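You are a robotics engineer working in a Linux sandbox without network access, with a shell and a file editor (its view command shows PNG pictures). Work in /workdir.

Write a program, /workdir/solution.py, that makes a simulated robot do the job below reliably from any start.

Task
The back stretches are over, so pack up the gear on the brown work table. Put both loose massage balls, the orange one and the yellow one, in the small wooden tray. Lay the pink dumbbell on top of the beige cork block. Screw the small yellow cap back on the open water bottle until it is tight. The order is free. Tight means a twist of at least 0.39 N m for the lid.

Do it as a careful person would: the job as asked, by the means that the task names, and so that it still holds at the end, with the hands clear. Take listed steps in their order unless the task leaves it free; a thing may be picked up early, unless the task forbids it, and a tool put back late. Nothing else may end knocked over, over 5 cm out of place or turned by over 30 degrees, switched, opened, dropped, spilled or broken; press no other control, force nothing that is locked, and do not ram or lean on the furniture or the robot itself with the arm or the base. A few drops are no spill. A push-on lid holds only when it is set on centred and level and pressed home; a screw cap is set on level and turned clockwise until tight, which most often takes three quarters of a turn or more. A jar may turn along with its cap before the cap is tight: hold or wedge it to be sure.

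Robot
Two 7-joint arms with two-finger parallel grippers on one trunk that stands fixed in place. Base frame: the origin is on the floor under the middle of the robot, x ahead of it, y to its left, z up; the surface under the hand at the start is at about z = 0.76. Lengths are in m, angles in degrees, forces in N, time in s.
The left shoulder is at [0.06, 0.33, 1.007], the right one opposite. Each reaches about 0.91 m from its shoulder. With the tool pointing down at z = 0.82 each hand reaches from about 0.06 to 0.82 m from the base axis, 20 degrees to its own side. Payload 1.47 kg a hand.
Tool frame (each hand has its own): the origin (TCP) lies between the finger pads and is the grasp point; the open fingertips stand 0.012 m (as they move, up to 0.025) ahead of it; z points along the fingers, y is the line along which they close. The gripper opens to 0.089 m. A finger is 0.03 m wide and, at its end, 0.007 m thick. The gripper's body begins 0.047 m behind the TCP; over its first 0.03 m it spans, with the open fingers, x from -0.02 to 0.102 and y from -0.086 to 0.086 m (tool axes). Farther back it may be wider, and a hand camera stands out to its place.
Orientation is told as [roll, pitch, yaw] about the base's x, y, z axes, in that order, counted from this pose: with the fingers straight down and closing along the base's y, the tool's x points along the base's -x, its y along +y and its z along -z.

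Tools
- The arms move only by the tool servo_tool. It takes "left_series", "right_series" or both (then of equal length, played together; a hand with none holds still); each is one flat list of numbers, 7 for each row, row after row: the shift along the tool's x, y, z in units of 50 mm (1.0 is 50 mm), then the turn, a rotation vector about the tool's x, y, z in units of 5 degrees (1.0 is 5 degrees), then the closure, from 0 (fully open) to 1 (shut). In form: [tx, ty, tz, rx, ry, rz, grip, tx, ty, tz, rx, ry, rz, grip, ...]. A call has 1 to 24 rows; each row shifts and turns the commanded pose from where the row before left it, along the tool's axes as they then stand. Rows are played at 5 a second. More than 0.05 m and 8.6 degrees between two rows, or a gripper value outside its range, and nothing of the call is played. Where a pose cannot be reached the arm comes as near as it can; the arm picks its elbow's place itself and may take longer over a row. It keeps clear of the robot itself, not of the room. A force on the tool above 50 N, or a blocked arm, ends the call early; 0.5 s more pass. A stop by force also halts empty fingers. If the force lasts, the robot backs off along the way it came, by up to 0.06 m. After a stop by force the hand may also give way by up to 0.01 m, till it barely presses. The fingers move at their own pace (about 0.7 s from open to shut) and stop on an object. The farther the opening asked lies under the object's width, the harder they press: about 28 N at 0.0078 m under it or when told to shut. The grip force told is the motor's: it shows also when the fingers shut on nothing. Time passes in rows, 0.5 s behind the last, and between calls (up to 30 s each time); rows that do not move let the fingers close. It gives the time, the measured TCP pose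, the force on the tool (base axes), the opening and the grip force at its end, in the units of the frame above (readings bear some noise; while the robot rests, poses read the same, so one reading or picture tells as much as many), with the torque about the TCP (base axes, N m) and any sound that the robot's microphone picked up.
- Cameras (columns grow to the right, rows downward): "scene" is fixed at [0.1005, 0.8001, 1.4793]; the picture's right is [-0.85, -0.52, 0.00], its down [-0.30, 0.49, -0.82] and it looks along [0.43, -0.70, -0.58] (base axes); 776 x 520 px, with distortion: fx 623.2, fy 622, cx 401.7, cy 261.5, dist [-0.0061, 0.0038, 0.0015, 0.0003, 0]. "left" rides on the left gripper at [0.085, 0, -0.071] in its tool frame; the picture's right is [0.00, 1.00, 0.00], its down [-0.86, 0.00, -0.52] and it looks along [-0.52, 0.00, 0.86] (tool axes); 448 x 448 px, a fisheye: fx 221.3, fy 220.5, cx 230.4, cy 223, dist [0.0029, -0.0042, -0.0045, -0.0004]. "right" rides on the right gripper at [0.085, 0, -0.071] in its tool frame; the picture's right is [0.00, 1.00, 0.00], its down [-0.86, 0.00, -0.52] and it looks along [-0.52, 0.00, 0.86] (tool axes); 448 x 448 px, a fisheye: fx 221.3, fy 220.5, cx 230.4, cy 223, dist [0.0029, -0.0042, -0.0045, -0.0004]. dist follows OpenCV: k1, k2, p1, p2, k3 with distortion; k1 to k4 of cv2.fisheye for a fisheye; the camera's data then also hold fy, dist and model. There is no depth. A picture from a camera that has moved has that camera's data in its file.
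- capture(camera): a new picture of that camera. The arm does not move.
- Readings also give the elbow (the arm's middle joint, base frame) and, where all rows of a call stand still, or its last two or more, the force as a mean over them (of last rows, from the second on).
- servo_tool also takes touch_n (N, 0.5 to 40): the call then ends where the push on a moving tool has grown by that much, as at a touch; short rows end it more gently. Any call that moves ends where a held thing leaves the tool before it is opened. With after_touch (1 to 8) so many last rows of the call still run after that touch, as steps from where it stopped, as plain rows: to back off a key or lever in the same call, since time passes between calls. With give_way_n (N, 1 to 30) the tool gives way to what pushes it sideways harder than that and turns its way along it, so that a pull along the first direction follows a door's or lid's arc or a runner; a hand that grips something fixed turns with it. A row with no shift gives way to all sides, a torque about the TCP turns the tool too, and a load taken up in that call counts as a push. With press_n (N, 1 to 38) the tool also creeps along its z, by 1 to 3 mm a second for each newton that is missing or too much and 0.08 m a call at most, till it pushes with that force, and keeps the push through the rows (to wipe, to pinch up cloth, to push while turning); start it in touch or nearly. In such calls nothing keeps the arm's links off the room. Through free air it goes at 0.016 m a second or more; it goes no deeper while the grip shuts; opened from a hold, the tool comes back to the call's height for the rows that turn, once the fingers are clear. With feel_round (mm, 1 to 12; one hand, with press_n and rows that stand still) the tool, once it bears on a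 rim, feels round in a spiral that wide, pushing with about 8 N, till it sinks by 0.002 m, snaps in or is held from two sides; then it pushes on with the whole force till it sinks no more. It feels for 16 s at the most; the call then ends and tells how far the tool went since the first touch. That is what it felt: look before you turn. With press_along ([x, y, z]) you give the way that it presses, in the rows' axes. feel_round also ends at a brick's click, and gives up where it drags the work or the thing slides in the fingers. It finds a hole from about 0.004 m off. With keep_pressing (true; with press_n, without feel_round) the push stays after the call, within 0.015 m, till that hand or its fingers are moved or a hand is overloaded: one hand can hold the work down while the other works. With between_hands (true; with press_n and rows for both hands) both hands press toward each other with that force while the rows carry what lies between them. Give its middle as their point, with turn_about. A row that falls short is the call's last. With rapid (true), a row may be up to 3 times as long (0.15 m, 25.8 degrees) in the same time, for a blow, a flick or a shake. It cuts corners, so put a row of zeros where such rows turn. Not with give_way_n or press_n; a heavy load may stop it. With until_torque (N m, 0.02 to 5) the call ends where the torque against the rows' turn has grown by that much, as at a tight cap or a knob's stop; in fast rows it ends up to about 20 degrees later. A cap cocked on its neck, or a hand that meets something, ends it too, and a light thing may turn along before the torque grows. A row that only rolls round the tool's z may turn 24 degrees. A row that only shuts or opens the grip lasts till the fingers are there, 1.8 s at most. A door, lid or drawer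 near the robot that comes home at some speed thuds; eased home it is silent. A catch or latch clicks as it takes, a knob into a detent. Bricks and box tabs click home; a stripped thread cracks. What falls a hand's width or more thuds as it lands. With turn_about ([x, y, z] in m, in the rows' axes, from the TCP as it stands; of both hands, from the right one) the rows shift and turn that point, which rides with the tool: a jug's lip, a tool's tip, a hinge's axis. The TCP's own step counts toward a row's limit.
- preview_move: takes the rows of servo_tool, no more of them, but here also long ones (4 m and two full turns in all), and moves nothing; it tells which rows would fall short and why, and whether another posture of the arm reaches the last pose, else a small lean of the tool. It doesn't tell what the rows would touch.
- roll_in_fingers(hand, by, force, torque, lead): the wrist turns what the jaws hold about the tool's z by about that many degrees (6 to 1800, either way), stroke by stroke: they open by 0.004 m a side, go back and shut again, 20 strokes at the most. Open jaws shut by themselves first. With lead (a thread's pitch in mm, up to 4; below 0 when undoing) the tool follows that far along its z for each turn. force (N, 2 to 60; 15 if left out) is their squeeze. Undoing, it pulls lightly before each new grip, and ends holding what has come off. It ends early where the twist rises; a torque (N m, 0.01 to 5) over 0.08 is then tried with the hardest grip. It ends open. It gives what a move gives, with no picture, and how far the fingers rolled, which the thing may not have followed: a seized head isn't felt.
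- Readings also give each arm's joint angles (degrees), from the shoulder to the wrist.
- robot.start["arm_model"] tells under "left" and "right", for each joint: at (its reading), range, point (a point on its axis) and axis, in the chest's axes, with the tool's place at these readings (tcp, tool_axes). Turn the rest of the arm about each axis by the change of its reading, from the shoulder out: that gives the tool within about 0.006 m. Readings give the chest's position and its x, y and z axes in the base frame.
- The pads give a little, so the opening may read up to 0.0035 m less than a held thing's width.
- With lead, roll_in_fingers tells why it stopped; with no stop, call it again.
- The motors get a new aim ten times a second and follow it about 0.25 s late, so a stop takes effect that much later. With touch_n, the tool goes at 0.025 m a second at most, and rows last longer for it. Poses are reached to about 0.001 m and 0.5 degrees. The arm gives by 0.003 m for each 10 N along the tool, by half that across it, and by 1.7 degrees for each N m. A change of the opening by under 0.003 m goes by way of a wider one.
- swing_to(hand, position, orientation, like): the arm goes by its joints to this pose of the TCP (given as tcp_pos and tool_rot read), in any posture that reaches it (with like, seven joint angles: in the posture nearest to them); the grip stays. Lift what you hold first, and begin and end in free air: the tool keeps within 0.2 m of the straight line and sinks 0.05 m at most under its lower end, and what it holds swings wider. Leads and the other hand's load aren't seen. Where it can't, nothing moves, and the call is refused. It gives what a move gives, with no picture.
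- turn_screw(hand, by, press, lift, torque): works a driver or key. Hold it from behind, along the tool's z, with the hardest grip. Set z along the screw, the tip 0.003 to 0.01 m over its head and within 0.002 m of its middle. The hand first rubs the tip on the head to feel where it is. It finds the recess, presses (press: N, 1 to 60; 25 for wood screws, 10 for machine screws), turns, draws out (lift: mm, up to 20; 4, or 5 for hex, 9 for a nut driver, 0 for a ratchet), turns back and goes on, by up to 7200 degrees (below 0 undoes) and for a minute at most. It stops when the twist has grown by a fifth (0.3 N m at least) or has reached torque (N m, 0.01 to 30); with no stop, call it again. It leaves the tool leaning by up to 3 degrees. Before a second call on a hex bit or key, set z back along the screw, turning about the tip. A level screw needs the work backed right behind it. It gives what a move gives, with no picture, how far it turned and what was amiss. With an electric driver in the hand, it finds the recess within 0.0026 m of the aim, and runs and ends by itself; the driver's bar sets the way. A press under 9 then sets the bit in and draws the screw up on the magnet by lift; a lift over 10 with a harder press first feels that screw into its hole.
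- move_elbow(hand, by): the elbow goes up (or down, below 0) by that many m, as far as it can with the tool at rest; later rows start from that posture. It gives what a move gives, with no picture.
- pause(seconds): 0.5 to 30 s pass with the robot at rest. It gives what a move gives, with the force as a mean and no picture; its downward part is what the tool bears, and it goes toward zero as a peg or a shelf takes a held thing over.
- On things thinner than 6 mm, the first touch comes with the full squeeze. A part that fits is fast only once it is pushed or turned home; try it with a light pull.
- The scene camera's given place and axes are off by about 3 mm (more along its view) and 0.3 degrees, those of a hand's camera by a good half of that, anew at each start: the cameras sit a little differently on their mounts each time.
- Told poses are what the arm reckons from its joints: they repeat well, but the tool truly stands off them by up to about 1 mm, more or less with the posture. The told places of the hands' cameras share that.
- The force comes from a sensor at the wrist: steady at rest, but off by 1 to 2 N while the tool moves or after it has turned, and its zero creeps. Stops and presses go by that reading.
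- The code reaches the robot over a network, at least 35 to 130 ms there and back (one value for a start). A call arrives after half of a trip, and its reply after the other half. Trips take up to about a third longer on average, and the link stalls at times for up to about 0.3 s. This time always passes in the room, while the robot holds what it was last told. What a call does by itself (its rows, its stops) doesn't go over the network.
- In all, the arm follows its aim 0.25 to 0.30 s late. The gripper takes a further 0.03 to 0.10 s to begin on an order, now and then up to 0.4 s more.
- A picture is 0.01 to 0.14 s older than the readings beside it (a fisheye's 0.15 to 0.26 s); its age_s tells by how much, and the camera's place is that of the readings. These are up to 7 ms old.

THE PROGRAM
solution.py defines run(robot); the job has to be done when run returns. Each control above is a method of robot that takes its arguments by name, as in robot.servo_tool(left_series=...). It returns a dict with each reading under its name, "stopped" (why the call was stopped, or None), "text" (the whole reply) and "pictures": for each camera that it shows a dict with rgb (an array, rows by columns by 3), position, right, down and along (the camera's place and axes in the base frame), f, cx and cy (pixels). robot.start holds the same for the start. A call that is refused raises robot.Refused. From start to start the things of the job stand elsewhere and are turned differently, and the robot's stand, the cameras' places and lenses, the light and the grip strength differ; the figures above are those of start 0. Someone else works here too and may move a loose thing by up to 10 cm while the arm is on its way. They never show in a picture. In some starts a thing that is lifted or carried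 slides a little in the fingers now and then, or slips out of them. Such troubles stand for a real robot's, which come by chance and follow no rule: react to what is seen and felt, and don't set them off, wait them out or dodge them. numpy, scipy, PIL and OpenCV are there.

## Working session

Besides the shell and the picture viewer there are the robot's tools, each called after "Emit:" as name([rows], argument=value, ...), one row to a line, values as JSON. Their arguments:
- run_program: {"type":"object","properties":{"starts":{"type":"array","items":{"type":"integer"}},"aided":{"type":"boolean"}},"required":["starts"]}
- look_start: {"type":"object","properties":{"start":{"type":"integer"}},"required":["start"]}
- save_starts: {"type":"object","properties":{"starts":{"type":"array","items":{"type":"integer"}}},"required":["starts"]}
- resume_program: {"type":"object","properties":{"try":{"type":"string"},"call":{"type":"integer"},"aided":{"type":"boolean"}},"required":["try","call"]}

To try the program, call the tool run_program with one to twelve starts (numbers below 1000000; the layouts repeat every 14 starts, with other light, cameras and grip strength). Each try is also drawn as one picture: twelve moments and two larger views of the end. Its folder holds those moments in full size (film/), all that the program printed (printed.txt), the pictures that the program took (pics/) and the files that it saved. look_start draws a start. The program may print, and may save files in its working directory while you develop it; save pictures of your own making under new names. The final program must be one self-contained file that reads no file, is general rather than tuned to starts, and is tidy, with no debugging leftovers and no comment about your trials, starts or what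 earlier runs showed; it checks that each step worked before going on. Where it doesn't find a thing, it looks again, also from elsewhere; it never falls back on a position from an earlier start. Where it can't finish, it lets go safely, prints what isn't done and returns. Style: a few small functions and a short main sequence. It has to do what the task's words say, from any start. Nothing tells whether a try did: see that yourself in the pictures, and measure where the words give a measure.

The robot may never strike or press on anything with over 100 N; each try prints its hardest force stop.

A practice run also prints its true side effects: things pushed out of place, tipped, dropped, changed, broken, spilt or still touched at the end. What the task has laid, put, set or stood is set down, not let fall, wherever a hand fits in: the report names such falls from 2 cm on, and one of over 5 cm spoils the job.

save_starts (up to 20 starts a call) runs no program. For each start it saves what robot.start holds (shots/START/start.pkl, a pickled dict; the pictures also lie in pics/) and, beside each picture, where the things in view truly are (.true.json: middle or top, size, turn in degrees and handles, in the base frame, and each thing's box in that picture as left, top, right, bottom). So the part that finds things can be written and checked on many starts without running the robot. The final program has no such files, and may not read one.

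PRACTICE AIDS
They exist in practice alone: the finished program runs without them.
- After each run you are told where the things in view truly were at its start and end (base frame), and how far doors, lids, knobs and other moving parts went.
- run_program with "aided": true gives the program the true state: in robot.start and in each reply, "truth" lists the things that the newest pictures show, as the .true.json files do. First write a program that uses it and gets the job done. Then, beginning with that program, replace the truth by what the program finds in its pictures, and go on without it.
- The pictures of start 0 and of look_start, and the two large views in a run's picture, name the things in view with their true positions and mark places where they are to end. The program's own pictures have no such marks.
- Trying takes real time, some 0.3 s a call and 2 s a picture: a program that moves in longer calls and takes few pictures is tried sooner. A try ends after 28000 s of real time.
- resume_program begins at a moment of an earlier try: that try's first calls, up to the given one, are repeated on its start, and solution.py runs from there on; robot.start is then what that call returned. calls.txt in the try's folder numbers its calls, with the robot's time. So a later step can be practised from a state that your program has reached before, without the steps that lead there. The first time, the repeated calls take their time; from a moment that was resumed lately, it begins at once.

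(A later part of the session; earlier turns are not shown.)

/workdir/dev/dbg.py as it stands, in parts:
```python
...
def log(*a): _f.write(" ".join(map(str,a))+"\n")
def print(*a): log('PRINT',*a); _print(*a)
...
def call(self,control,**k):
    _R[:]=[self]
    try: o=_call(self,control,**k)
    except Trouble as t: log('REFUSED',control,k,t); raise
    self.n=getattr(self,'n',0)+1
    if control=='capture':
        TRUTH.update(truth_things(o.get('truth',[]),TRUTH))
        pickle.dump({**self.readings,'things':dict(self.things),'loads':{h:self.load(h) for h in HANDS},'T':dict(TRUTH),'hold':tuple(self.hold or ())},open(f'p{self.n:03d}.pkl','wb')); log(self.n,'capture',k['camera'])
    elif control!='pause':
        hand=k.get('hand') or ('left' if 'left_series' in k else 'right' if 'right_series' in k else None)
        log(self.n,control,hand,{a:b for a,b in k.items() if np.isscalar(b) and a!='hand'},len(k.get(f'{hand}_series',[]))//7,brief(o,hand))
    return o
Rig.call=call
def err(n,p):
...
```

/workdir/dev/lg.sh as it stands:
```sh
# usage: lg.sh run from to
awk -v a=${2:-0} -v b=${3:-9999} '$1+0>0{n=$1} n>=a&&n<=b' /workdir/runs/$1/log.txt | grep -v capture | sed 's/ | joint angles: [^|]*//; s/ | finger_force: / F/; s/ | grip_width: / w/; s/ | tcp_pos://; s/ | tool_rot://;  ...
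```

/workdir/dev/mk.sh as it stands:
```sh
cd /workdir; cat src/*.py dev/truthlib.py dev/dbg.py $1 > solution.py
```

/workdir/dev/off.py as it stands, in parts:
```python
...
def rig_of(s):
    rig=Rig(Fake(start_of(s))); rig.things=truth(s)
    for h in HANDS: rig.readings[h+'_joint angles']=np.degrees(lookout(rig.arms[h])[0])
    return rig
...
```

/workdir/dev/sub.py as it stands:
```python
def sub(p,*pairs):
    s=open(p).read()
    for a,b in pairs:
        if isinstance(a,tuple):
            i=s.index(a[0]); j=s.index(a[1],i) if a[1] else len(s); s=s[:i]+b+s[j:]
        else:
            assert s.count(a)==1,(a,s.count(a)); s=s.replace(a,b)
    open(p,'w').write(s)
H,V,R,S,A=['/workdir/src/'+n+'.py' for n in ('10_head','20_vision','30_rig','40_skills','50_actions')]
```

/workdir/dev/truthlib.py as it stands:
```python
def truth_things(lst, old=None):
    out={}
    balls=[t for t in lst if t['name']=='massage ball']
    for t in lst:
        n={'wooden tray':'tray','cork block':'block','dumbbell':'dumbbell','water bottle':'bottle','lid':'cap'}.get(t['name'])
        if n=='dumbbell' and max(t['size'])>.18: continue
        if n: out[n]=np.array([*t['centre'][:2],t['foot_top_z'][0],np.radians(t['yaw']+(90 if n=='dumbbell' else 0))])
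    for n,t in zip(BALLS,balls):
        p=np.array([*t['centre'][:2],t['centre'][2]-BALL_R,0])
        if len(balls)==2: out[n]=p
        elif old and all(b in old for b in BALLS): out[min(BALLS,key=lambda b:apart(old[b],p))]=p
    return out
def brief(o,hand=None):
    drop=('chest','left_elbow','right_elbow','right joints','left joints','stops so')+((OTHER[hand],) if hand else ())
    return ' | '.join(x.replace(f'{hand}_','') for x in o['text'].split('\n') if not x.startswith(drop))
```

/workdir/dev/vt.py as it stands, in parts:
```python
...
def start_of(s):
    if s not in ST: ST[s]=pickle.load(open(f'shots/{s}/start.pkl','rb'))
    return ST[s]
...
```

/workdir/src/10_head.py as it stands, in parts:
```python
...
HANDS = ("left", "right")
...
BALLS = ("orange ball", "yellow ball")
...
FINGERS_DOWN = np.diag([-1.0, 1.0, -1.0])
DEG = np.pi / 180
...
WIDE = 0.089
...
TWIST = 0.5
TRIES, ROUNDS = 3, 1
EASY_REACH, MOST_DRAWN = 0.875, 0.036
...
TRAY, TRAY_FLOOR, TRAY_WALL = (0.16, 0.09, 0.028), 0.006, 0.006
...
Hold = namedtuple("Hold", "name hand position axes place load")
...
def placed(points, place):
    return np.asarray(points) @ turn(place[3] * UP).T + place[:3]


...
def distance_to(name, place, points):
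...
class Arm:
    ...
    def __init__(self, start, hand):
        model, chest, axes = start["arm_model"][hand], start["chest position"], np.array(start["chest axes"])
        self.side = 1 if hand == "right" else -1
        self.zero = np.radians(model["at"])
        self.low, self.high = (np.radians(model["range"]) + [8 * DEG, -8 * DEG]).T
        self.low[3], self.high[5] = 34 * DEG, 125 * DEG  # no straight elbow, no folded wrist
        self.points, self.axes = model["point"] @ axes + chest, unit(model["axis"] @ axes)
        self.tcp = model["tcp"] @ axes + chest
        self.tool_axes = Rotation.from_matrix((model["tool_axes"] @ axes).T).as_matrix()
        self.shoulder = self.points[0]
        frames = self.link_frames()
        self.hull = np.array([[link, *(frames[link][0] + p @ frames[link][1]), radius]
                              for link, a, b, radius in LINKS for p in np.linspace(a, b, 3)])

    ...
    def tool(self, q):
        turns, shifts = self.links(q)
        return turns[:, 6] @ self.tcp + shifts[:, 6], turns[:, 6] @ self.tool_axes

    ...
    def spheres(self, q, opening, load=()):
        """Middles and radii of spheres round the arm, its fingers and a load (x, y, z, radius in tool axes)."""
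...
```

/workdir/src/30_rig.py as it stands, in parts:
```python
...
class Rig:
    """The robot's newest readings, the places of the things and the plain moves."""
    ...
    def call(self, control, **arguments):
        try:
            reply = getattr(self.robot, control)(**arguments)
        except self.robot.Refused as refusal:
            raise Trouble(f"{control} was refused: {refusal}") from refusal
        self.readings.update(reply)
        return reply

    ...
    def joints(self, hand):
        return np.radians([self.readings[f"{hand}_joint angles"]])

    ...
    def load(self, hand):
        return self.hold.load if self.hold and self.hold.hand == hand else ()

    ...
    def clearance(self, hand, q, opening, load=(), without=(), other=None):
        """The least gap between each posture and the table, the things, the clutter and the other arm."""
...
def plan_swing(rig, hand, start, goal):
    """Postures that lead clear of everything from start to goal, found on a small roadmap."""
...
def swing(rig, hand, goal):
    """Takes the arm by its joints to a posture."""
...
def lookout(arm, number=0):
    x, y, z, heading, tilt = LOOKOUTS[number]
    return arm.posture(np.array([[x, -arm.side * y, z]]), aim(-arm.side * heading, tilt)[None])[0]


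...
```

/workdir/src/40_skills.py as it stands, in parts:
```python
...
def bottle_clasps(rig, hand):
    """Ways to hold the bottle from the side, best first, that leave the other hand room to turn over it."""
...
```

View /workdir/runs/018_start10/film.png

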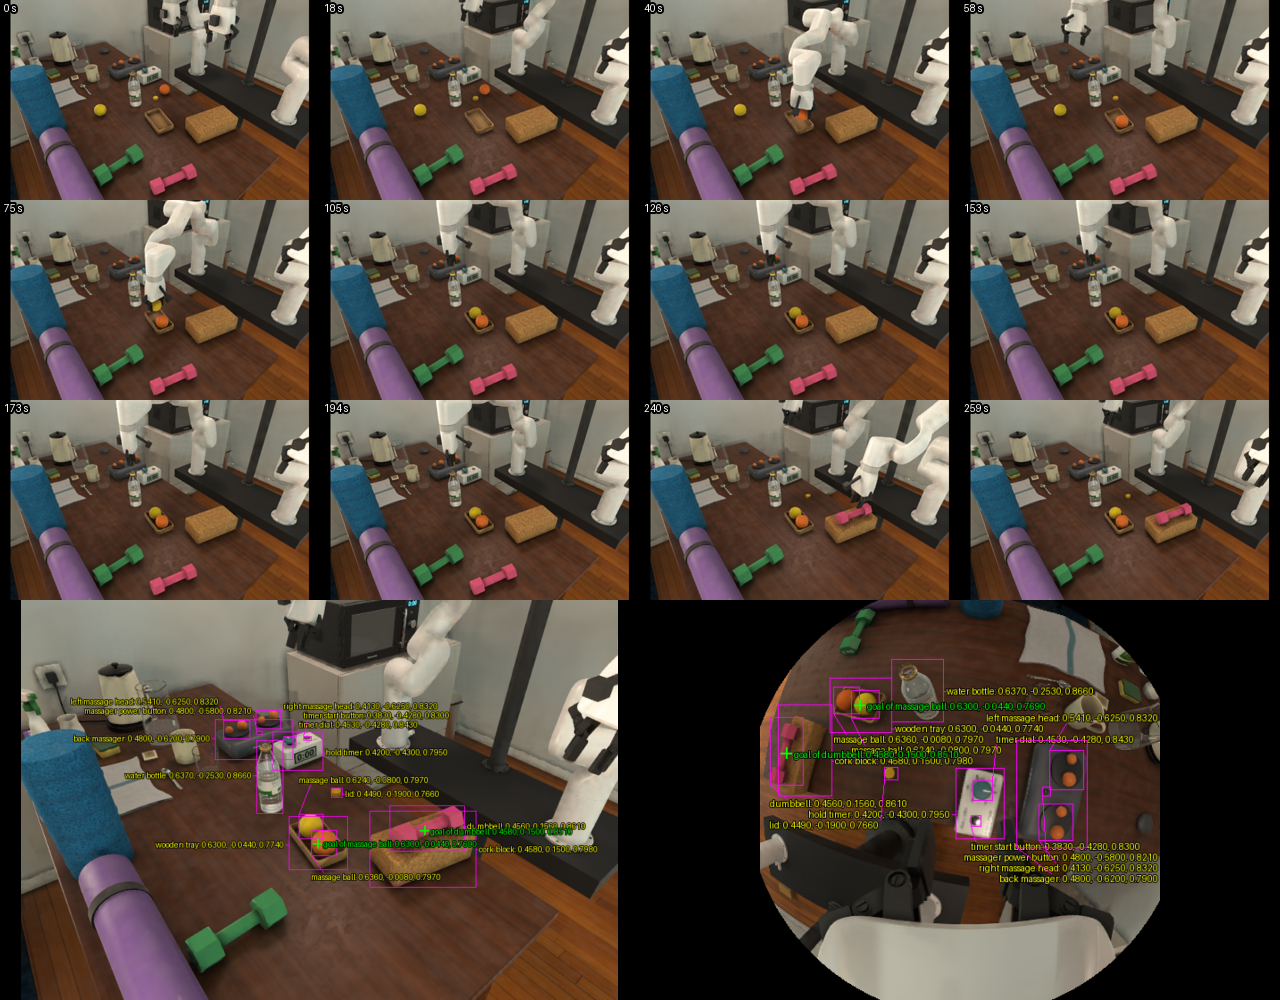

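```bash
cd /workdir && grep "^6[89] \|^70 " runs/018_start10/log.txt | grep -o "joint angles: [^|]*"; cat > dev/t.py <<'E'
exec(open('dev/off.py').read())
np.set_printoptions(suppress=True,precision=3,linewidth=200)
rig=rig_of(10); o=pickle.load(open('runs/018_start10/p067.pkl','rb')); rig.readings.update(o); rig.things=o['things']; rig.hold=Hold(*o['hold']); rig.clutter=np.float32(np.load('runs/018_start10/c014.npy'))
arm=rig.arms['left']; q=np.radians([[62.7, 65.2, -48.0, 100.5, 10.5, -38.2, 41.4]])
m,r=arm.spheres(q,WIDE)
for n,p in rig.things.items(): d=distance_to(n,p,m[0])-r; print(n,d.min().round(3),d.argmin())
c=bottle_clasps(rig,'left')[0]; print(c.cost,c.position,np.degrees(c.outside))
route=plan_swing(rig,'left',rig.joints('left'),c.outside); print(np.degrees(route))
for a,b in pairwise(route):
    w=np.linspace(a,b,17); print(rig.clearance('left',w,WIDE)); print(np.c_[np.degrees(w),arm.tool(w)[0]][::2])
E
python3 dev/t.py
```

```text
joint angles: [-18.6, -38.4, 0.3, 127.1, 13.2, 69.0, -32.0]
joint angles: [13.8, 11.8, -0.3, 110.1, 6.2, 2.9, -15.5]
joint angles: [62.7, 65.2, -48.0, 100.5, 10.5, -38.2, 41.4] 
dumbbell 0.165 46
bottle 0.163 47
block -0.011 18
tray 0.061 31
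orange ball 0.028 32
yellow ball 0.069 47
0.6437576296590232 [ 0.635 -0.248  0.885] [[ 40.488  62.043   6.818  93.598  -1.382 -63.335  -5.452]]
[[-18.6   -38.4     0.3   127.1    13.2    69.    -32.   ]
 [ 40.488  62.043   6.818  93.598  -1.382 -63.335  -5.452]]
[0.264 0.268 0.272 0.276 0.28  0.285 0.276 0.25  0.215 0.191 0.167 0.148 0.111 0.067 0.032 0.018 0.039]
[[-18.6   -38.4     0.3   127.1    13.2    69.    -32.      0.42    0.4     1.16 ]
 [-11.214 -25.845   1.115 122.912  11.377  52.458 -28.682   0.518   0.381   1.157]
 [ -3.828 -13.289   1.93  118.724   9.555  35.916 -25.363   0.609   0.334   1.144]
 [  3.558  -0.734   2.744 114.537   7.732  19.374 -22.045   0.681   0.26    1.12 ]
 [ 10.944  11.821   3.559 110.349   5.909   2.832 -18.726   0.728   0.166   1.087]
 [ 18.33   24.377   4.374 106.161   4.086 -13.709 -15.408   0.743   0.061   1.045]
 [ 25.716  36.932   5.189 101.973   2.264 -30.251 -12.089   0.722  -0.042   0.997]
 [ 33.102  49.487   6.003  97.786   0.441 -46.793  -8.771   0.668  -0.133   0.943]
 [ 40.488  62.043   6.818  93.598  -1.382 -63.335  -5.452   0.586  -0.199   0.888]]
```

```bash
cd /workdir && for r in runs/017_* runs/018_*; do grep "swing_to" $r/log.txt | grep "tool_rot: \[[-0-9.]*, 8[5-9]" | head -1 | sed "s/ {}.*joint angles: \([^|]*\).*/ \1 ${r##*/}/"; done; cat > dev/t.py <<'E'
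exec(open('dev/off.py').read())
np.set_printoptions(suppress=True,precision=3,linewidth=200)
arm=rig_of(10).arms['left']; a=np.array([13.8, 11.8, -0.3, 110.1, 6.2, 2.9, -15.5]); b=np.array([62.7, 65.2, -48.0, 100.5, 10.5, -38.2, 41.4])
w=a+np.arange(1,2.3,.15)[:,None]*(b-a); print(np.c_[w,arm.tool(np.radians(w))[0]]); print(start_of(10)['arm_model']['left']['range'])
E
python3 dev/t.py
cat > dev/exp3.py <<'E'
def run(robot):
    rig=Rig(robot); arm=rig.arms['left']; rg=np.random.default_rng(1)
    swing(rig,'right',lookout(rig.arms['right'])); swing(rig,'left',lookout(arm))
    def go(q):
        (p,),(A,)=arm.tool(q[None]); a=Rotation.from_matrix(A @ FINGERS_DOWN).as_euler("xyz", degrees=True)
        try: r=rig.call("swing_to", hand='left', position=p.tolist(), orientation=a.tolist(),like=np.degrees(q).tolist())
        except Trouble as t: log('R',np.degrees(q),t); return
        log('Q',np.round(np.degrees(q)),np.round(np.degrees(rig.joints('left')[0]-q)),r['stopped'])
    mid=np.radians([10.944,11.821,3.559,110.349,5.909,2.832,-18.726]); end=np.radians([40.488,62.043,6.818,93.598,-1.382,-63.335,-5.452])
    go(mid)
    for t in (.2,.4,.6,.7): go(mid+t*(end-mid))
    for d in (25,35):
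        go(mid); go(end-[0,d*DEG,0,0,0,0,0])
    n=0
    while n<25:
        q=np.radians([10,15,0,100,0,0,0])+rg.uniform(-1,1,7)*np.radians([30,35,40,30,60,80,60])
        m,r=arm.spheres(q[None],WIDE)
        if (m[0,:,2]-r).min()>.93: go(q); n+=1
E
sh dev/mk.sh dev/exp3.py
```

```text
101 swing_to right [59.7, 36.9, -41.7, 133.1, 139.2, 95.5, -151.1] 017_start0
82 swing_to left [37.8, 53.7, 2.1, 79.9, 125.0, 55.2, -144.6] 017_start11
128 swing_to left [69.4, 40.3, -39.0, 125.1, 141.6, 91.4, -148.3] 017_start13
70 swing_to left [68.6, 27.9, -43.1, 147.2, 130.3, 99.4, -159.2] 017_start2
70 swing_to right [54.4, 39.8, -39.3, 126.6, 141.2, 92.7, -148.9] 017_start3
85 swing_to left [70.6, 30.8, -42.0, 135.5, 134.4, 88.6, -151.7] 017_start9
71 swing_to left [68.2, 33.9, -42.2, 137.7, 136.7, 96.7, -153.4] 018_start12
72 swing_to right [-24.5, 46.9, 36.2, 111.7, 52.6, 86.3, -143.7] 018_start4
69 swing_to left [108.3, -67.9, -108.5, 136.3, 30.7, 46.3, -128.6] 018_start5
69 swing_to left [77.1, 39.7, -39.1, 126.2, 140.9, 92.1, -148.7] 018_start6
71 swing_to right [59.7, 34.7, -42.1, 136.4, 137.5, 96.3, -152.6] 018_start7
69 swing_to right [-28.9, 37.1, 34.9, 126.8, 69.1, 79.4, -153.7] 018_start8
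[[  62.7     65.2    -48.     100.5     10.5    -38.2     41.4      0.742    0.015    0.881]
 [  70.035   73.21   -55.155   99.06    11.145  -44.365   49.935    0.712   -0.046    0.884]
 [  77.37    81.22   -62.31    97.62    11.79   -50.53    58.47     0.665   -0.116    0.889]
 [  84.705   89.23   -69.465   96.18    12.435  -56.695   67.005    0.596   -0.191    0.89 ]
 [  92.04    97.24   -76.62    94.74    13.08   -62.86    75.54     0.505   -0.26     0.882]
 [  99.375  105.25   -83.775   93.3     13.725  -69.025   84.075    0.394   -0.315    0.863]
 [ 106.71   113.26   -90.93    91.86    14.37   -75.19    92.61     0.268   -0.346    0.831]
 [ 114.045  121.27   -98.085   90.42    15.015  -81.355  101.145    0.138   -0.346    0.787]
 [ 121.38   129.28  -105.24    88.98    15.66   -87.52   109.68     0.014   -0.312    0.733]]
[[-175.0, 175.0], [-116.0, 118.0], [-175.0, 175.0], [-3.0, 181.0], [-175.0, 175.0], [-95.0, 178.0], [-175.0, 175.0]]
```

Emit:
run_program(starts=[10], aided=true)

```text
start 10: the program ran to its end; ended at 94 s after 37 calls; force stops 0; side effects: none; picture: runs/019_start10/film.png
truly, at the start (base frame, m): massage ball middle [0.443, -0.231, 0.791], turned 159.0 degrees; wooden tray middle [0.629, -0.044, 0.774], turned -99.0 degrees; massage ball middle [0.835, -0.288, 0.791], turned 42.0 degrees; dumbbell middle [0.788, 0.261, 0.785], turned -103.0 degrees; cork block middle [0.456, 0.152, 0.798], turned -12.0 degrees; water bottle middle [0.637, -0.253, 0.866], turned 89.0 degrees; timer dial middle [0.453, -0.428, 0.843], turned to 0.0 degrees (shut 0.0, open 240.0); timer start button middle [0.383, -0.428, 0.83], slid to -0.0 (shut 0.0, open 0.002); hold timer middle [0.42, -0.43, 0.795], turned 180.0 degrees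; lid middle [0.52, -0.22, 0.766], turned -90.0 degrees
truly, at the end (base frame, m): massage ball middle [0.443, -0.231, 0.791], turned 159.0 degrees; wooden tray middle [0.629, -0.044, 0.774], turned -99.0 degrees; massage ball middle [0.835, -0.288, 0.791], turned 42.0 degrees; dumbbell middle [0.788, 0.261, 0.785], turned -103.0 degrees; cork block middle [0.456, 0.152, 0.798], turned -12.0 degrees; water bottle middle [0.637, -0.253, 0.866], turned 89.0 degrees; timer dial middle [0.453, -0.428, 0.843], turned to 0.0 degrees (shut 0.0, open 240.0); timer start button middle [0.383, -0.428, 0.83], slid to -0.0 (shut 0.0, open 0.002); hold timer middle [0.42, -0.43, 0.795], turned 180.0 degrees; massager power button middle [0.48, -0.58, 0.821], slid to -0.0 (shut 0.0, open 0.002); right massage head middle [0.413, -0.625, 0.832], turned to 0.0 degrees (shut 0.0, open 360.0); left massage head middle [0.541, -0.625, 0.832], turned to -0.0 degrees (shut 0.0, open 360.0); back massager middle [0.48, -0.62, 0.79], turned 180.0 degrees; lid middle [0.52, -0.22, 0.766], turned -90.0 degrees
truly, parts that move: timer dial turns from 0 (shut) to 240 (open) degrees: 0 at the start, 0 to 0 on the way, 0 at the end; timer start button slides from 0 (shut) to 2 (open) mm: -0 at the start, -0 to -0 on the way, -0 at the end; massager power button slides from 0 (shut) to 2 (open) mm: -0 at the start, -0 to -0 on the way, -0 at the end; right massage head turns from 0 (shut) to 360 (open) degrees: 0 at the start, 0 to 0 on the way, 0 at the end; left massage head turns from 0 (shut) to 360 (open) degrees: -0 at the start, -0 to -0 on the way, -0 at the end
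```

```bash
cd /workdir && grep "^[QR] " runs/019_start10/log.txt | cut -c1-220 | sed 's/\. / /g; s/ None//' | tr -s ' '
```

```text
Q [ 11 12 4 110 6 3 -19.] [-0 0 0 -0 0 0 -0.]
Q [ 17 22 4 107 4 -10 -16.] [ 0 0 -0 -0 1 1 -1.]
Q [ 23 32 5 104 3 -24 -13.] [-1 -0 2 -0 3 0 -3.]
Q [ 29 42 6 100 2 -37 -11.] [-0 -0 1 0 1 -0 -1.]
Q [ 32 47 6 99 1 -43 -9.] [-1 0 2 -0 0 -0 -1.]
Q [ 11 12 4 110 6 3 -19.] [ 0 0 -0 -0 -0 -0 0.]
Q [ 40 37 7 94 -1 -63 -5.] [-52 -3 63 8 174 112 156.]
Q [ 11 12 4 110 6 3 -19.] [-0 -0 0 0 -1 0 0.]
Q [ 40 27 7 94 -1 -63 -5.] [ 0 -0 -0 0 0 0 -0.]
Q [ 5 18 -38 115 5 -27 35.] [-2 -0 2 0 -1 -0 -0.]
Q [ -2 12 -29 94 -36 -38 30.] [-2 -0 3 -0 -0 1 -1.]
Q [ 35 -17 2 98 -53 23 42.] [-2 -0 2 0 1 -1 -1.]
Q [ 16 -2 27 101 1 40 -42.] [ 4 0 -3 -0 -0 0 0.]
Q [ 29 28 23 81 36 -49 -50.] [ 14 -17 -31 5 -179 80 190.]
R [ 31.3136 40.2898 30.123 98.3146 -27.1142 -78.8653 17.4865] swing_to was refused: it found no way there; nothing moved
Q [-11 14 32 95 11 -76 21.] [-28 14 44 -0 -11 -1 -20.]
Q [ 30 -16 26 80 -15 -29 23.] [-0 -0 0 -0 1 0 -0.]
Q [ -9 8 -40 86 -9 -63 16.] [-0 0 1 -0 0 -0 -0.]
Q [ 1 18 -24 130 -31 -39 -51.] [-1 -0 1 -0 -0 0 0.]
Q [ -5 33 16 78 -15 -13 20.] [-1 0 3 0 8 -0 -9.]
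Q [ 7 21 27 114 -16 -8 -16.] [ -2 1 1 -1 -11 1 9.]
Q [-13 -6 -17 89 -22 12 57.] [-5 0 5 -1 3 0 -2.]
Q [-15 14 -23 78 1 46 -25.] [-3 -0 4 -0 -1 0 1.]
Q [ 26 17 -28 128 -12 -33 42.] [-2 -0 3 0 2 0 -2.]
Q [ 38 24 15 101 -23 -17 53.] [ 1 -0 0 1 4 0 -4.]
Q [ 10 -19 -1 128 -26 40 -7.] [ 0 -0 0 0 -0 -0 0.]
Q [ -7 43 -39 88 60 -38 42.] [ 9 -14 -18 4 -182 63 -185.]
Q [ 16 36 10 92 31 -76 -6.] [ 68 -3 -89 15 -166 123 -156.]
Q [ 2 13 -30 83 7 -18 35.] [-4 -0 6 -0 3 -0 -5.]
Q [ -9 27 6 80 54 -55 1.] [ 1 -0 -1 0 -0 0 1.]
Q [-11 30 -18 78 -54 -52 -37.] [ 0 -0 -0 0 0 0 -0.]
Q [ 36 -18 -31 92 -49 16 -29.] [-1 0 0 0 0 -0 0.]
Q [ -4 0 -32 114 18 17 -56.] [ 5 0 -5 0 -0 -0 0.]
Q [ 6 28 -27 93 -58 -67 -34.] [-31 -24 49 16 176 113 176.]
```

```bash
cd /workdir && python3 - <<'E'
exec(open('dev/sub.py').read())
sub('dev/exp3.py',(('    mid=np','    n=0'),''),('n<25','n<130'),
('np.radians([10,15,0,100,0,0,0])+rg.uniform(-1,1,7)*np.radians([30,35,40,30,60,80,60])','np.radians([20,5,0,95,0,70,0])+np.clip(rg.uniform(-1.2,1.2,7),-1,1)*np.radians([40,55,50,58,165,55,165])'),
('if (m[0,:,2]-r).min()>.93:','if (m[0,:,2]-r).min()>.96 and arm.tool(q[None])[1][0,2,2]<.5 and arm.tool(q[None])[0][0,0]>.33 and arm.tool(q[None])[0][0,2]<1.35 and rig.clearance("left",q[None],WIDE)[0]>.05:'))
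sub('dev/dbg.py',("    return o\nRig.call","    if control=='swing_to': log('DEV',round(abs(np.subtract(k['like'],o[hand+'_joint angles'])).max(),1),np.round(k['like']))\n    return o\nRig.call"))
sub('dev/lg.sh',('grep -v capture','grep -v "capture\\|^DEV"'))
E
sh dev/mk.sh dev/exp3.py
```

```text
(no output)
```

Emit:
run_program(starts=[4], aided=true)

```text
start 4: the simulator could not run this start; take another
```

```bash
cd /workdir && grep -c "^Q" runs/020_start4/log.txt; awk '/^DEV/{d=$2} /^Q/&&(d>7||!/None/){print} /^R /{print}' runs/020_start4/log.txt | cut -c1-200 | sed 's/\. / /g; s/ None//' | tr -s ' '
```

```text
0
```

```bash
cd /workdir; ls -la runs/020_start4; cat runs/020_start4/log.txt | cut -c1-200 | tail -5; cat runs/020_start4/printed.txt | tail; df -h . | tail -1; free -m; cat dev/exp3.py | tail -8
```

```text
total 80
drwxr-xr-x  4 agent agent  4096 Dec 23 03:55 .
drwxr-xr-x 48 agent agent  4096 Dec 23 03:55 ..
drwxr-xr-x  2 agent agent  4096 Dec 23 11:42 .link
-rw-r--r--  1 agent agent  1250 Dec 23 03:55 log.txt
drwxr-xr-x  2 agent agent  4096 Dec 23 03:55 pics
-rw-r--r--  1 agent agent     0 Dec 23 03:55 printed.txt
-rw-r--r--  1 agent agent 57483 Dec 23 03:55 solution.py
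DEV 0.6 [-18. -38.  -0. 127.  13.  69. -32.]
3 swing_to left {} 0 time: 5.7 | tcp_pos: [0.4083, 0.2622, 1.1583] | tool_rot: [-10.8, 8.8, 81.7] | ft_force: [0.7, 2.5, 0.5] | wrist_torque: [-0.4, 0.09, -0.16] | grip_width: 0.0888 | finger_force: 0
DEV 0.3 [ 22. -31. -12. 117.   2.  82. -86.]
4 swing_to left {} 0 time: 7.5 | tcp_pos: [0.4199, 0.3998, 1.1604] | tool_rot: [0.1, 25.8, 168.8] | ft_force: [0.7, 4.0, 1.2] | wrist_torque: [-0.61, 0.12, -0.39] | grip_width: 0.0888 | finger_force: 
DEV 0.7 [-18. -38.  -0. 127.  13.  69. -32.]
/dev/vda        252G  3.1G   79G   4% /
               total        used        free      shared  buff/cache   available
Mem:            3984         305        3743          13         120        3679
Swap:              0           0           0
        try: r=rig.call("swing_to", hand='left', position=p.tolist(), orientation=a.tolist(),like=np.degrees(q).tolist())
        except Trouble as t: log('R',np.degrees(q),t); return
        log('Q',np.round(np.degrees(q)),np.round(np.degrees(rig.joints('left')[0]-q)),r['stopped'])
    n=0
    while n<130:
        q=np.radians([20,5,0,95,0,70,0])+np.clip(rg.uniform(-1.2,1.2,7),-1,1)*np.radians([40,55,50,58,165,55,165])
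        m,r=arm.spheres(q[None],WIDE)
        if (m[0,:,2]-r).min()>.96 and arm.tool(q[None])[1][0,2,2]<.5 and arm.tool(q[None])[0][0,0]>.33 and arm.tool(q[None])[0][0,2]<1.35 and rig.clearance("left",q[None],WIDE)[0]>.05: go(q); n+=1
```

```bash
cd /workdir && sed -i '1i import signal; signal.alarm(1200)' dev/dbg.py && cat > dev/t.py <<'E'
exec(open('dev/off.py').read())
rig=rig_of(4); arm=rig.arms['left']; rg=np.random.default_rng(1)
q=np.radians([20,5,0,95,0,70,0])+np.clip(rg.uniform(-1.2,1.2,(4000,7)),-1,1)*np.radians([40,55,50,58,165,55,165])
m,r=arm.spheres(q,WIDE); p,A=arm.tool(q)
ok=((m[:,3:,2]-r[3:]).min(1)>1.0)&(A[:,2,2]<.5)&(p[:,0]>.33)&(p[:,2]<1.35)&(p[:,2]>1.08)&(rig.clearance('left',q,WIDE)>.05)
print(ok.sum()); Q=[lookout(arm)[0]]
for x in q[ok]:
    if rig.clearance('left',np.linspace(Q[-1],x,20),WIDE).min()>.06 and len(Q)<120: Q.append(x)
print(len(Q)); np.save('dev/Q.npy',Q)
exec(open('dev/sub.py').read())
sub('dev/exp3.py',(('    n=0',''),"    for q in np.load('/workdir/dev/Q.npy'): go(q)\n"))
E
timeout 200 python3 dev/t.py; sh dev/mk.sh dev/exp3.py; tail -4 solution.py; grep -n "while" solution.py
```

```text
348
120
        try: r=rig.call("swing_to", hand='left', position=p.tolist(), orientation=a.tolist(),like=np.degrees(q).tolist())
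        except Trouble as t: log('R',np.degrees(q),t); return
        log('Q',np.round(np.degrees(q)),np.round(np.degrees(rig.joints('left')[0]-q)),r['stopped'])
    for q in np.load('/workdir/dev/Q.npy'): go(q)
596:            while route[-1] != 1:
```

Emit:
run_program(starts=[4], aided=true)

```text
start 4: the program ran to its end; ended at 450 s after 124 calls; force stops 0; side effects: none; picture: runs/021_start4/film.png
truly, at the start (base frame, m): massage ball middle [0.622, 0.002, 0.791], turned -136.0 degrees; wooden tray middle [0.818, -0.148, 0.774], turned -158.0 degrees; massage ball middle [0.764, -0.329, 0.791], turned 136.0 degrees; dumbbell middle [0.704, 0.256, 0.785], turned -3.0 degrees; cork block middle [0.454, 0.239, 0.798], turned 38.0 degrees; water bottle middle [0.378, 0.02, 0.866], turned -143.0 degrees
truly, at the end (base frame, m): massage ball middle [0.622, 0.002, 0.791], turned -136.0 degrees; wooden tray middle [0.818, -0.148, 0.774], turned -158.0 degrees; massage ball middle [0.764, -0.329, 0.791], turned 136.0 degrees; dumbbell middle [0.704, 0.256, 0.785], turned -3.0 degrees; cork block middle [0.454, 0.239, 0.798], turned 38.0 degrees; water bottle middle [0.378, 0.02, 0.866], turned -143.0 degrees; timer dial middle [0.453, -0.428, 0.843], turned to 0.0 degrees (shut 0.0, open 240.0); timer start button middle [0.383, -0.428, 0.83], slid to -0.0 (shut 0.0, open 0.002); hold timer middle [0.42, -0.43, 0.795], turned 180.0 degrees; massager power button middle [0.48, -0.58, 0.821], slid to -0.0 (shut 0.0, open 0.002); right massage head middle [0.413, -0.625, 0.832], turned to 0.0 degrees (shut 0.0, open 360.0); left massage head middle [0.541, -0.625, 0.832], turned to -0.0 degrees (shut 0.0, open 360.0);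 back massager middle [0.48, -0.62, 0.79], turned 180.0 degrees; lid middle [0.52, -0.22, 0.766], turned -90.0 degrees
truly, parts that move: timer dial turns from 0 (shut) to 240 (open) degrees: 0 at the start, 0 to 0 on the way, 0 at the end; timer start button slides from 0 (shut) to 2 (open) mm: -0 at the start, -0 to -0 on the way, -0 at the end; massager power button slides from 0 (shut) to 2 (open) mm: -0 at the start, -0 to -0 on the way, -0 at the end; right massage head turns from 0 (shut) to 360 (open) degrees: 0 at the start, 0 to 0 on the way, 0 at the end; left massage head turns from 0 (shut) to 360 (open) degrees: -0 at the start, -0 to -0 on the way, -0 at the end
```

```bash
cd /workdir; grep -c "^Q" runs/021_start4/log.txt; awk '/^DEV/{d=$2} /^Q/&&(d>7||!/None/){print} /^R /{print}' runs/021_start4/log.txt | cut -c1-200 | sed 's/\. / /g; s/ None//' | tr -s ' '
```

```text
113
R [ 54.1676 -31.8321 -40.01 152.8427 -135.7283 103.9512 -74.2433] swing_to was refused: it found no way there; nothing moved
Q [ 18 28 35 37 -47 86 -165.] [ 3 -1 -7 0 5 -1 -1.]
Q [ 27 -1 -50 98 -148 15 117.] [-49 0 49 -0 -0 -0 1.]
Q [-16 6 32 98 62 121 111.] [ 7 -0 -8 -0 0 1 -0.]
Q [-14 6 50 75 -17 125 -80.] [ 7 -1 -8 -0 1 -0 -1.]
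R [-12.3345 40.2885 40.7318 37 44.8719 117.1635 86.3943] swing_to was refused: it found no way there; nothing moved
R [ 20.7741 36.6224 22.6571 61.539 -116.436 79.7894 140.1375] swing_to was refused: it found no way there; nothing moved
Q [ 47 -7 -29 81 19 125 102.] [-9 0 8 -0 1 0 -1.]
R [ 53.2143 -26.9614 0.7429 132.1209 -124.7278 58.4229 36.7919] swing_to was refused: it found no way there; nothing moved
R [ 60 -10.5769 0.8589 127.5455 -108.3865 89.6976 -105.2776] swing_to was refused: it found no way there; nothing moved
Q [ 57 -3 -50 123 -135 67 -29.] [-8 0 8 -0 0 -0 1.]
Q [ 55 -3 -32 114 -113 99 -165.] [-13 0 13 -0 1 -0 0.]
R [ 58.767 35.6028 -28.5245 37 -46.6221 96.3468 -163.9937] swing_to was refused: it found no way there; nothing moved
Q [ -7 0 -35 90 -52 50 -16.] [-26 0 26 -0 -0 0 0.]
R [ -11.1932 13.4236 50 118.0463 -113.287 125 -138.2235] swing_to was refused: it found no way there; nothing moved
```

```bash
cd /workdir && grep -l REFUSED runs/01[578]*/log.txt; python3 - <<'E'
exec(open('dev/sub.py').read())
sub(H,('self.low[3], self.high[5] = 34 * DEG, 125 * DEG  # no straight elbow, no folded wrist','self.low[3], self.low[5], self.high[5] = np.radians([34, 12, 125])  # elbow and wrist stay moderately bent'),('TRIES, ROUNDS = 3, 1','TRIES, ROUNDS = 4, 2'))
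E
cat > dev/t.py <<'E'
exec(open('dev/off.py').read())
import time
np.set_printoptions(suppress=True,precision=0,linewidth=200)
for s in range(14):
    rig=rig_of(s); c=sorted(glob.glob(f'runs/01[78]_start{s}/c0*.npy'))
    if c: rig.clutter=np.float32(np.load(c[0]))
    for b,w in zip(BALLS,(-1,1)): rig.things[b]=np.r_[placed([w*.036,0,TRAY_FLOOR],rig.things['tray']),0]
    out=''
    for h in HANDS:
        t=time.time(); cl=bottle_clasps(rig,h); out+=f' {h} {len(cl)} '+(f'{cl[0].cost:.1f} {np.degrees(cl[0].outside[0])} gap {rig.clearance(h,cl[0].posture,WIDE,without=["bottle","cap"])[0]:.3f}' if cl else '')
    print(s,out,round(time.time()-t,1))
E
timeout 500 python3 dev/t.py; sh dev/mk.sh
```

```text
0  left 91 1.4 [   7.   29.   47.  150. -130.  102.  159.] gap 0.060 right 180 0.1 [  62.   38.  -44.  133.  141.   97. -150.] gap 0.112 1.2
1  left 117 0.7 [  71.   23.  -47.  149.  127.   92. -158.] gap 0.057 right 101 1.0 [ -45.   41.   35.  122.   51.   89. -149.] gap 0.209 0.7
2  left 147 0.5 [  72.   29.  -46.  147.  132.  101. -158.] gap 0.042 right 41 1.9 [111.  40. -35. 123. -50.  89. 149.] gap 0.098 0.5
3  left 136 0.6 [ -38.   49.   37.  107.   70.   72. -145.] gap 0.034 right 111 0.1 [  57.   41.  -42.  127.  143.   94. -148.] gap 0.072 0.8
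4  left 58 1.5 [-20. -72. 111. 138. -28.  49. 130.] gap 0.075 right 131 0.9 [ -24.   47.   36.  112.   53.   86. -144.] gap 0.085 0.9
5  left 115 1.0 [ 109.  -67. -109.  136.   31.   47. -129.] gap 0.057 right 109 1.2 [  10.   40.   -3.  106.   71.  103. -148.] gap 0.073 0.8
6  left 101 0.1 [  80.   42.  -42.  126.  143.   93. -147.] gap 0.129 right 11 1.9 [-26. -50. 110. 161. -46.  54. 152.] gap 0.094 0.3
7  left 83 1.3 [   1.   32.   54.  152. -132.  107.  157.] gap 0.042 right 172 0.2 [  62.   36.  -45.  137.  139.   98. -152.] gap 0.082 1.1
8  left 112 1.3 [   6.   16.   -7.  147.   92.   89. -163.] gap 0.024 right 145 0.9 [ -29.   37.   35.  127.   69.   79. -154.] gap 0.083 1.0
9  left 102 0.6 [  -9.   53.   38.  102.   70.   71. -143.] gap 0.024 right 53 1.5 [-38. -68. 111. 140. -30.  52. 133.] gap 0.043 0.5
10  left 67 1.0 [  59.   50.    1.   90. -130.   65.  150.] gap 0.060 right 0  0.3
11  left 44 0.3 [  39.   54.    1.   79.  125.   56. -144.] gap 0.060 right 0  0.3
12  left 163 0.3 [  70.   35.  -45.  138.  138.   98. -153.] gap 0.080 right 57 1.5 [-38. -73. 110. 138. -26.  48. 128.] gap 0.147 0.6
13  left 167 0.1 [  72.   42.  -42.  125.  143.   93. -147.] gap 0.115 right 31 1.6 [-49. -68. 112. 138. -32.  51. 133.] gap 0.092 0.4
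```

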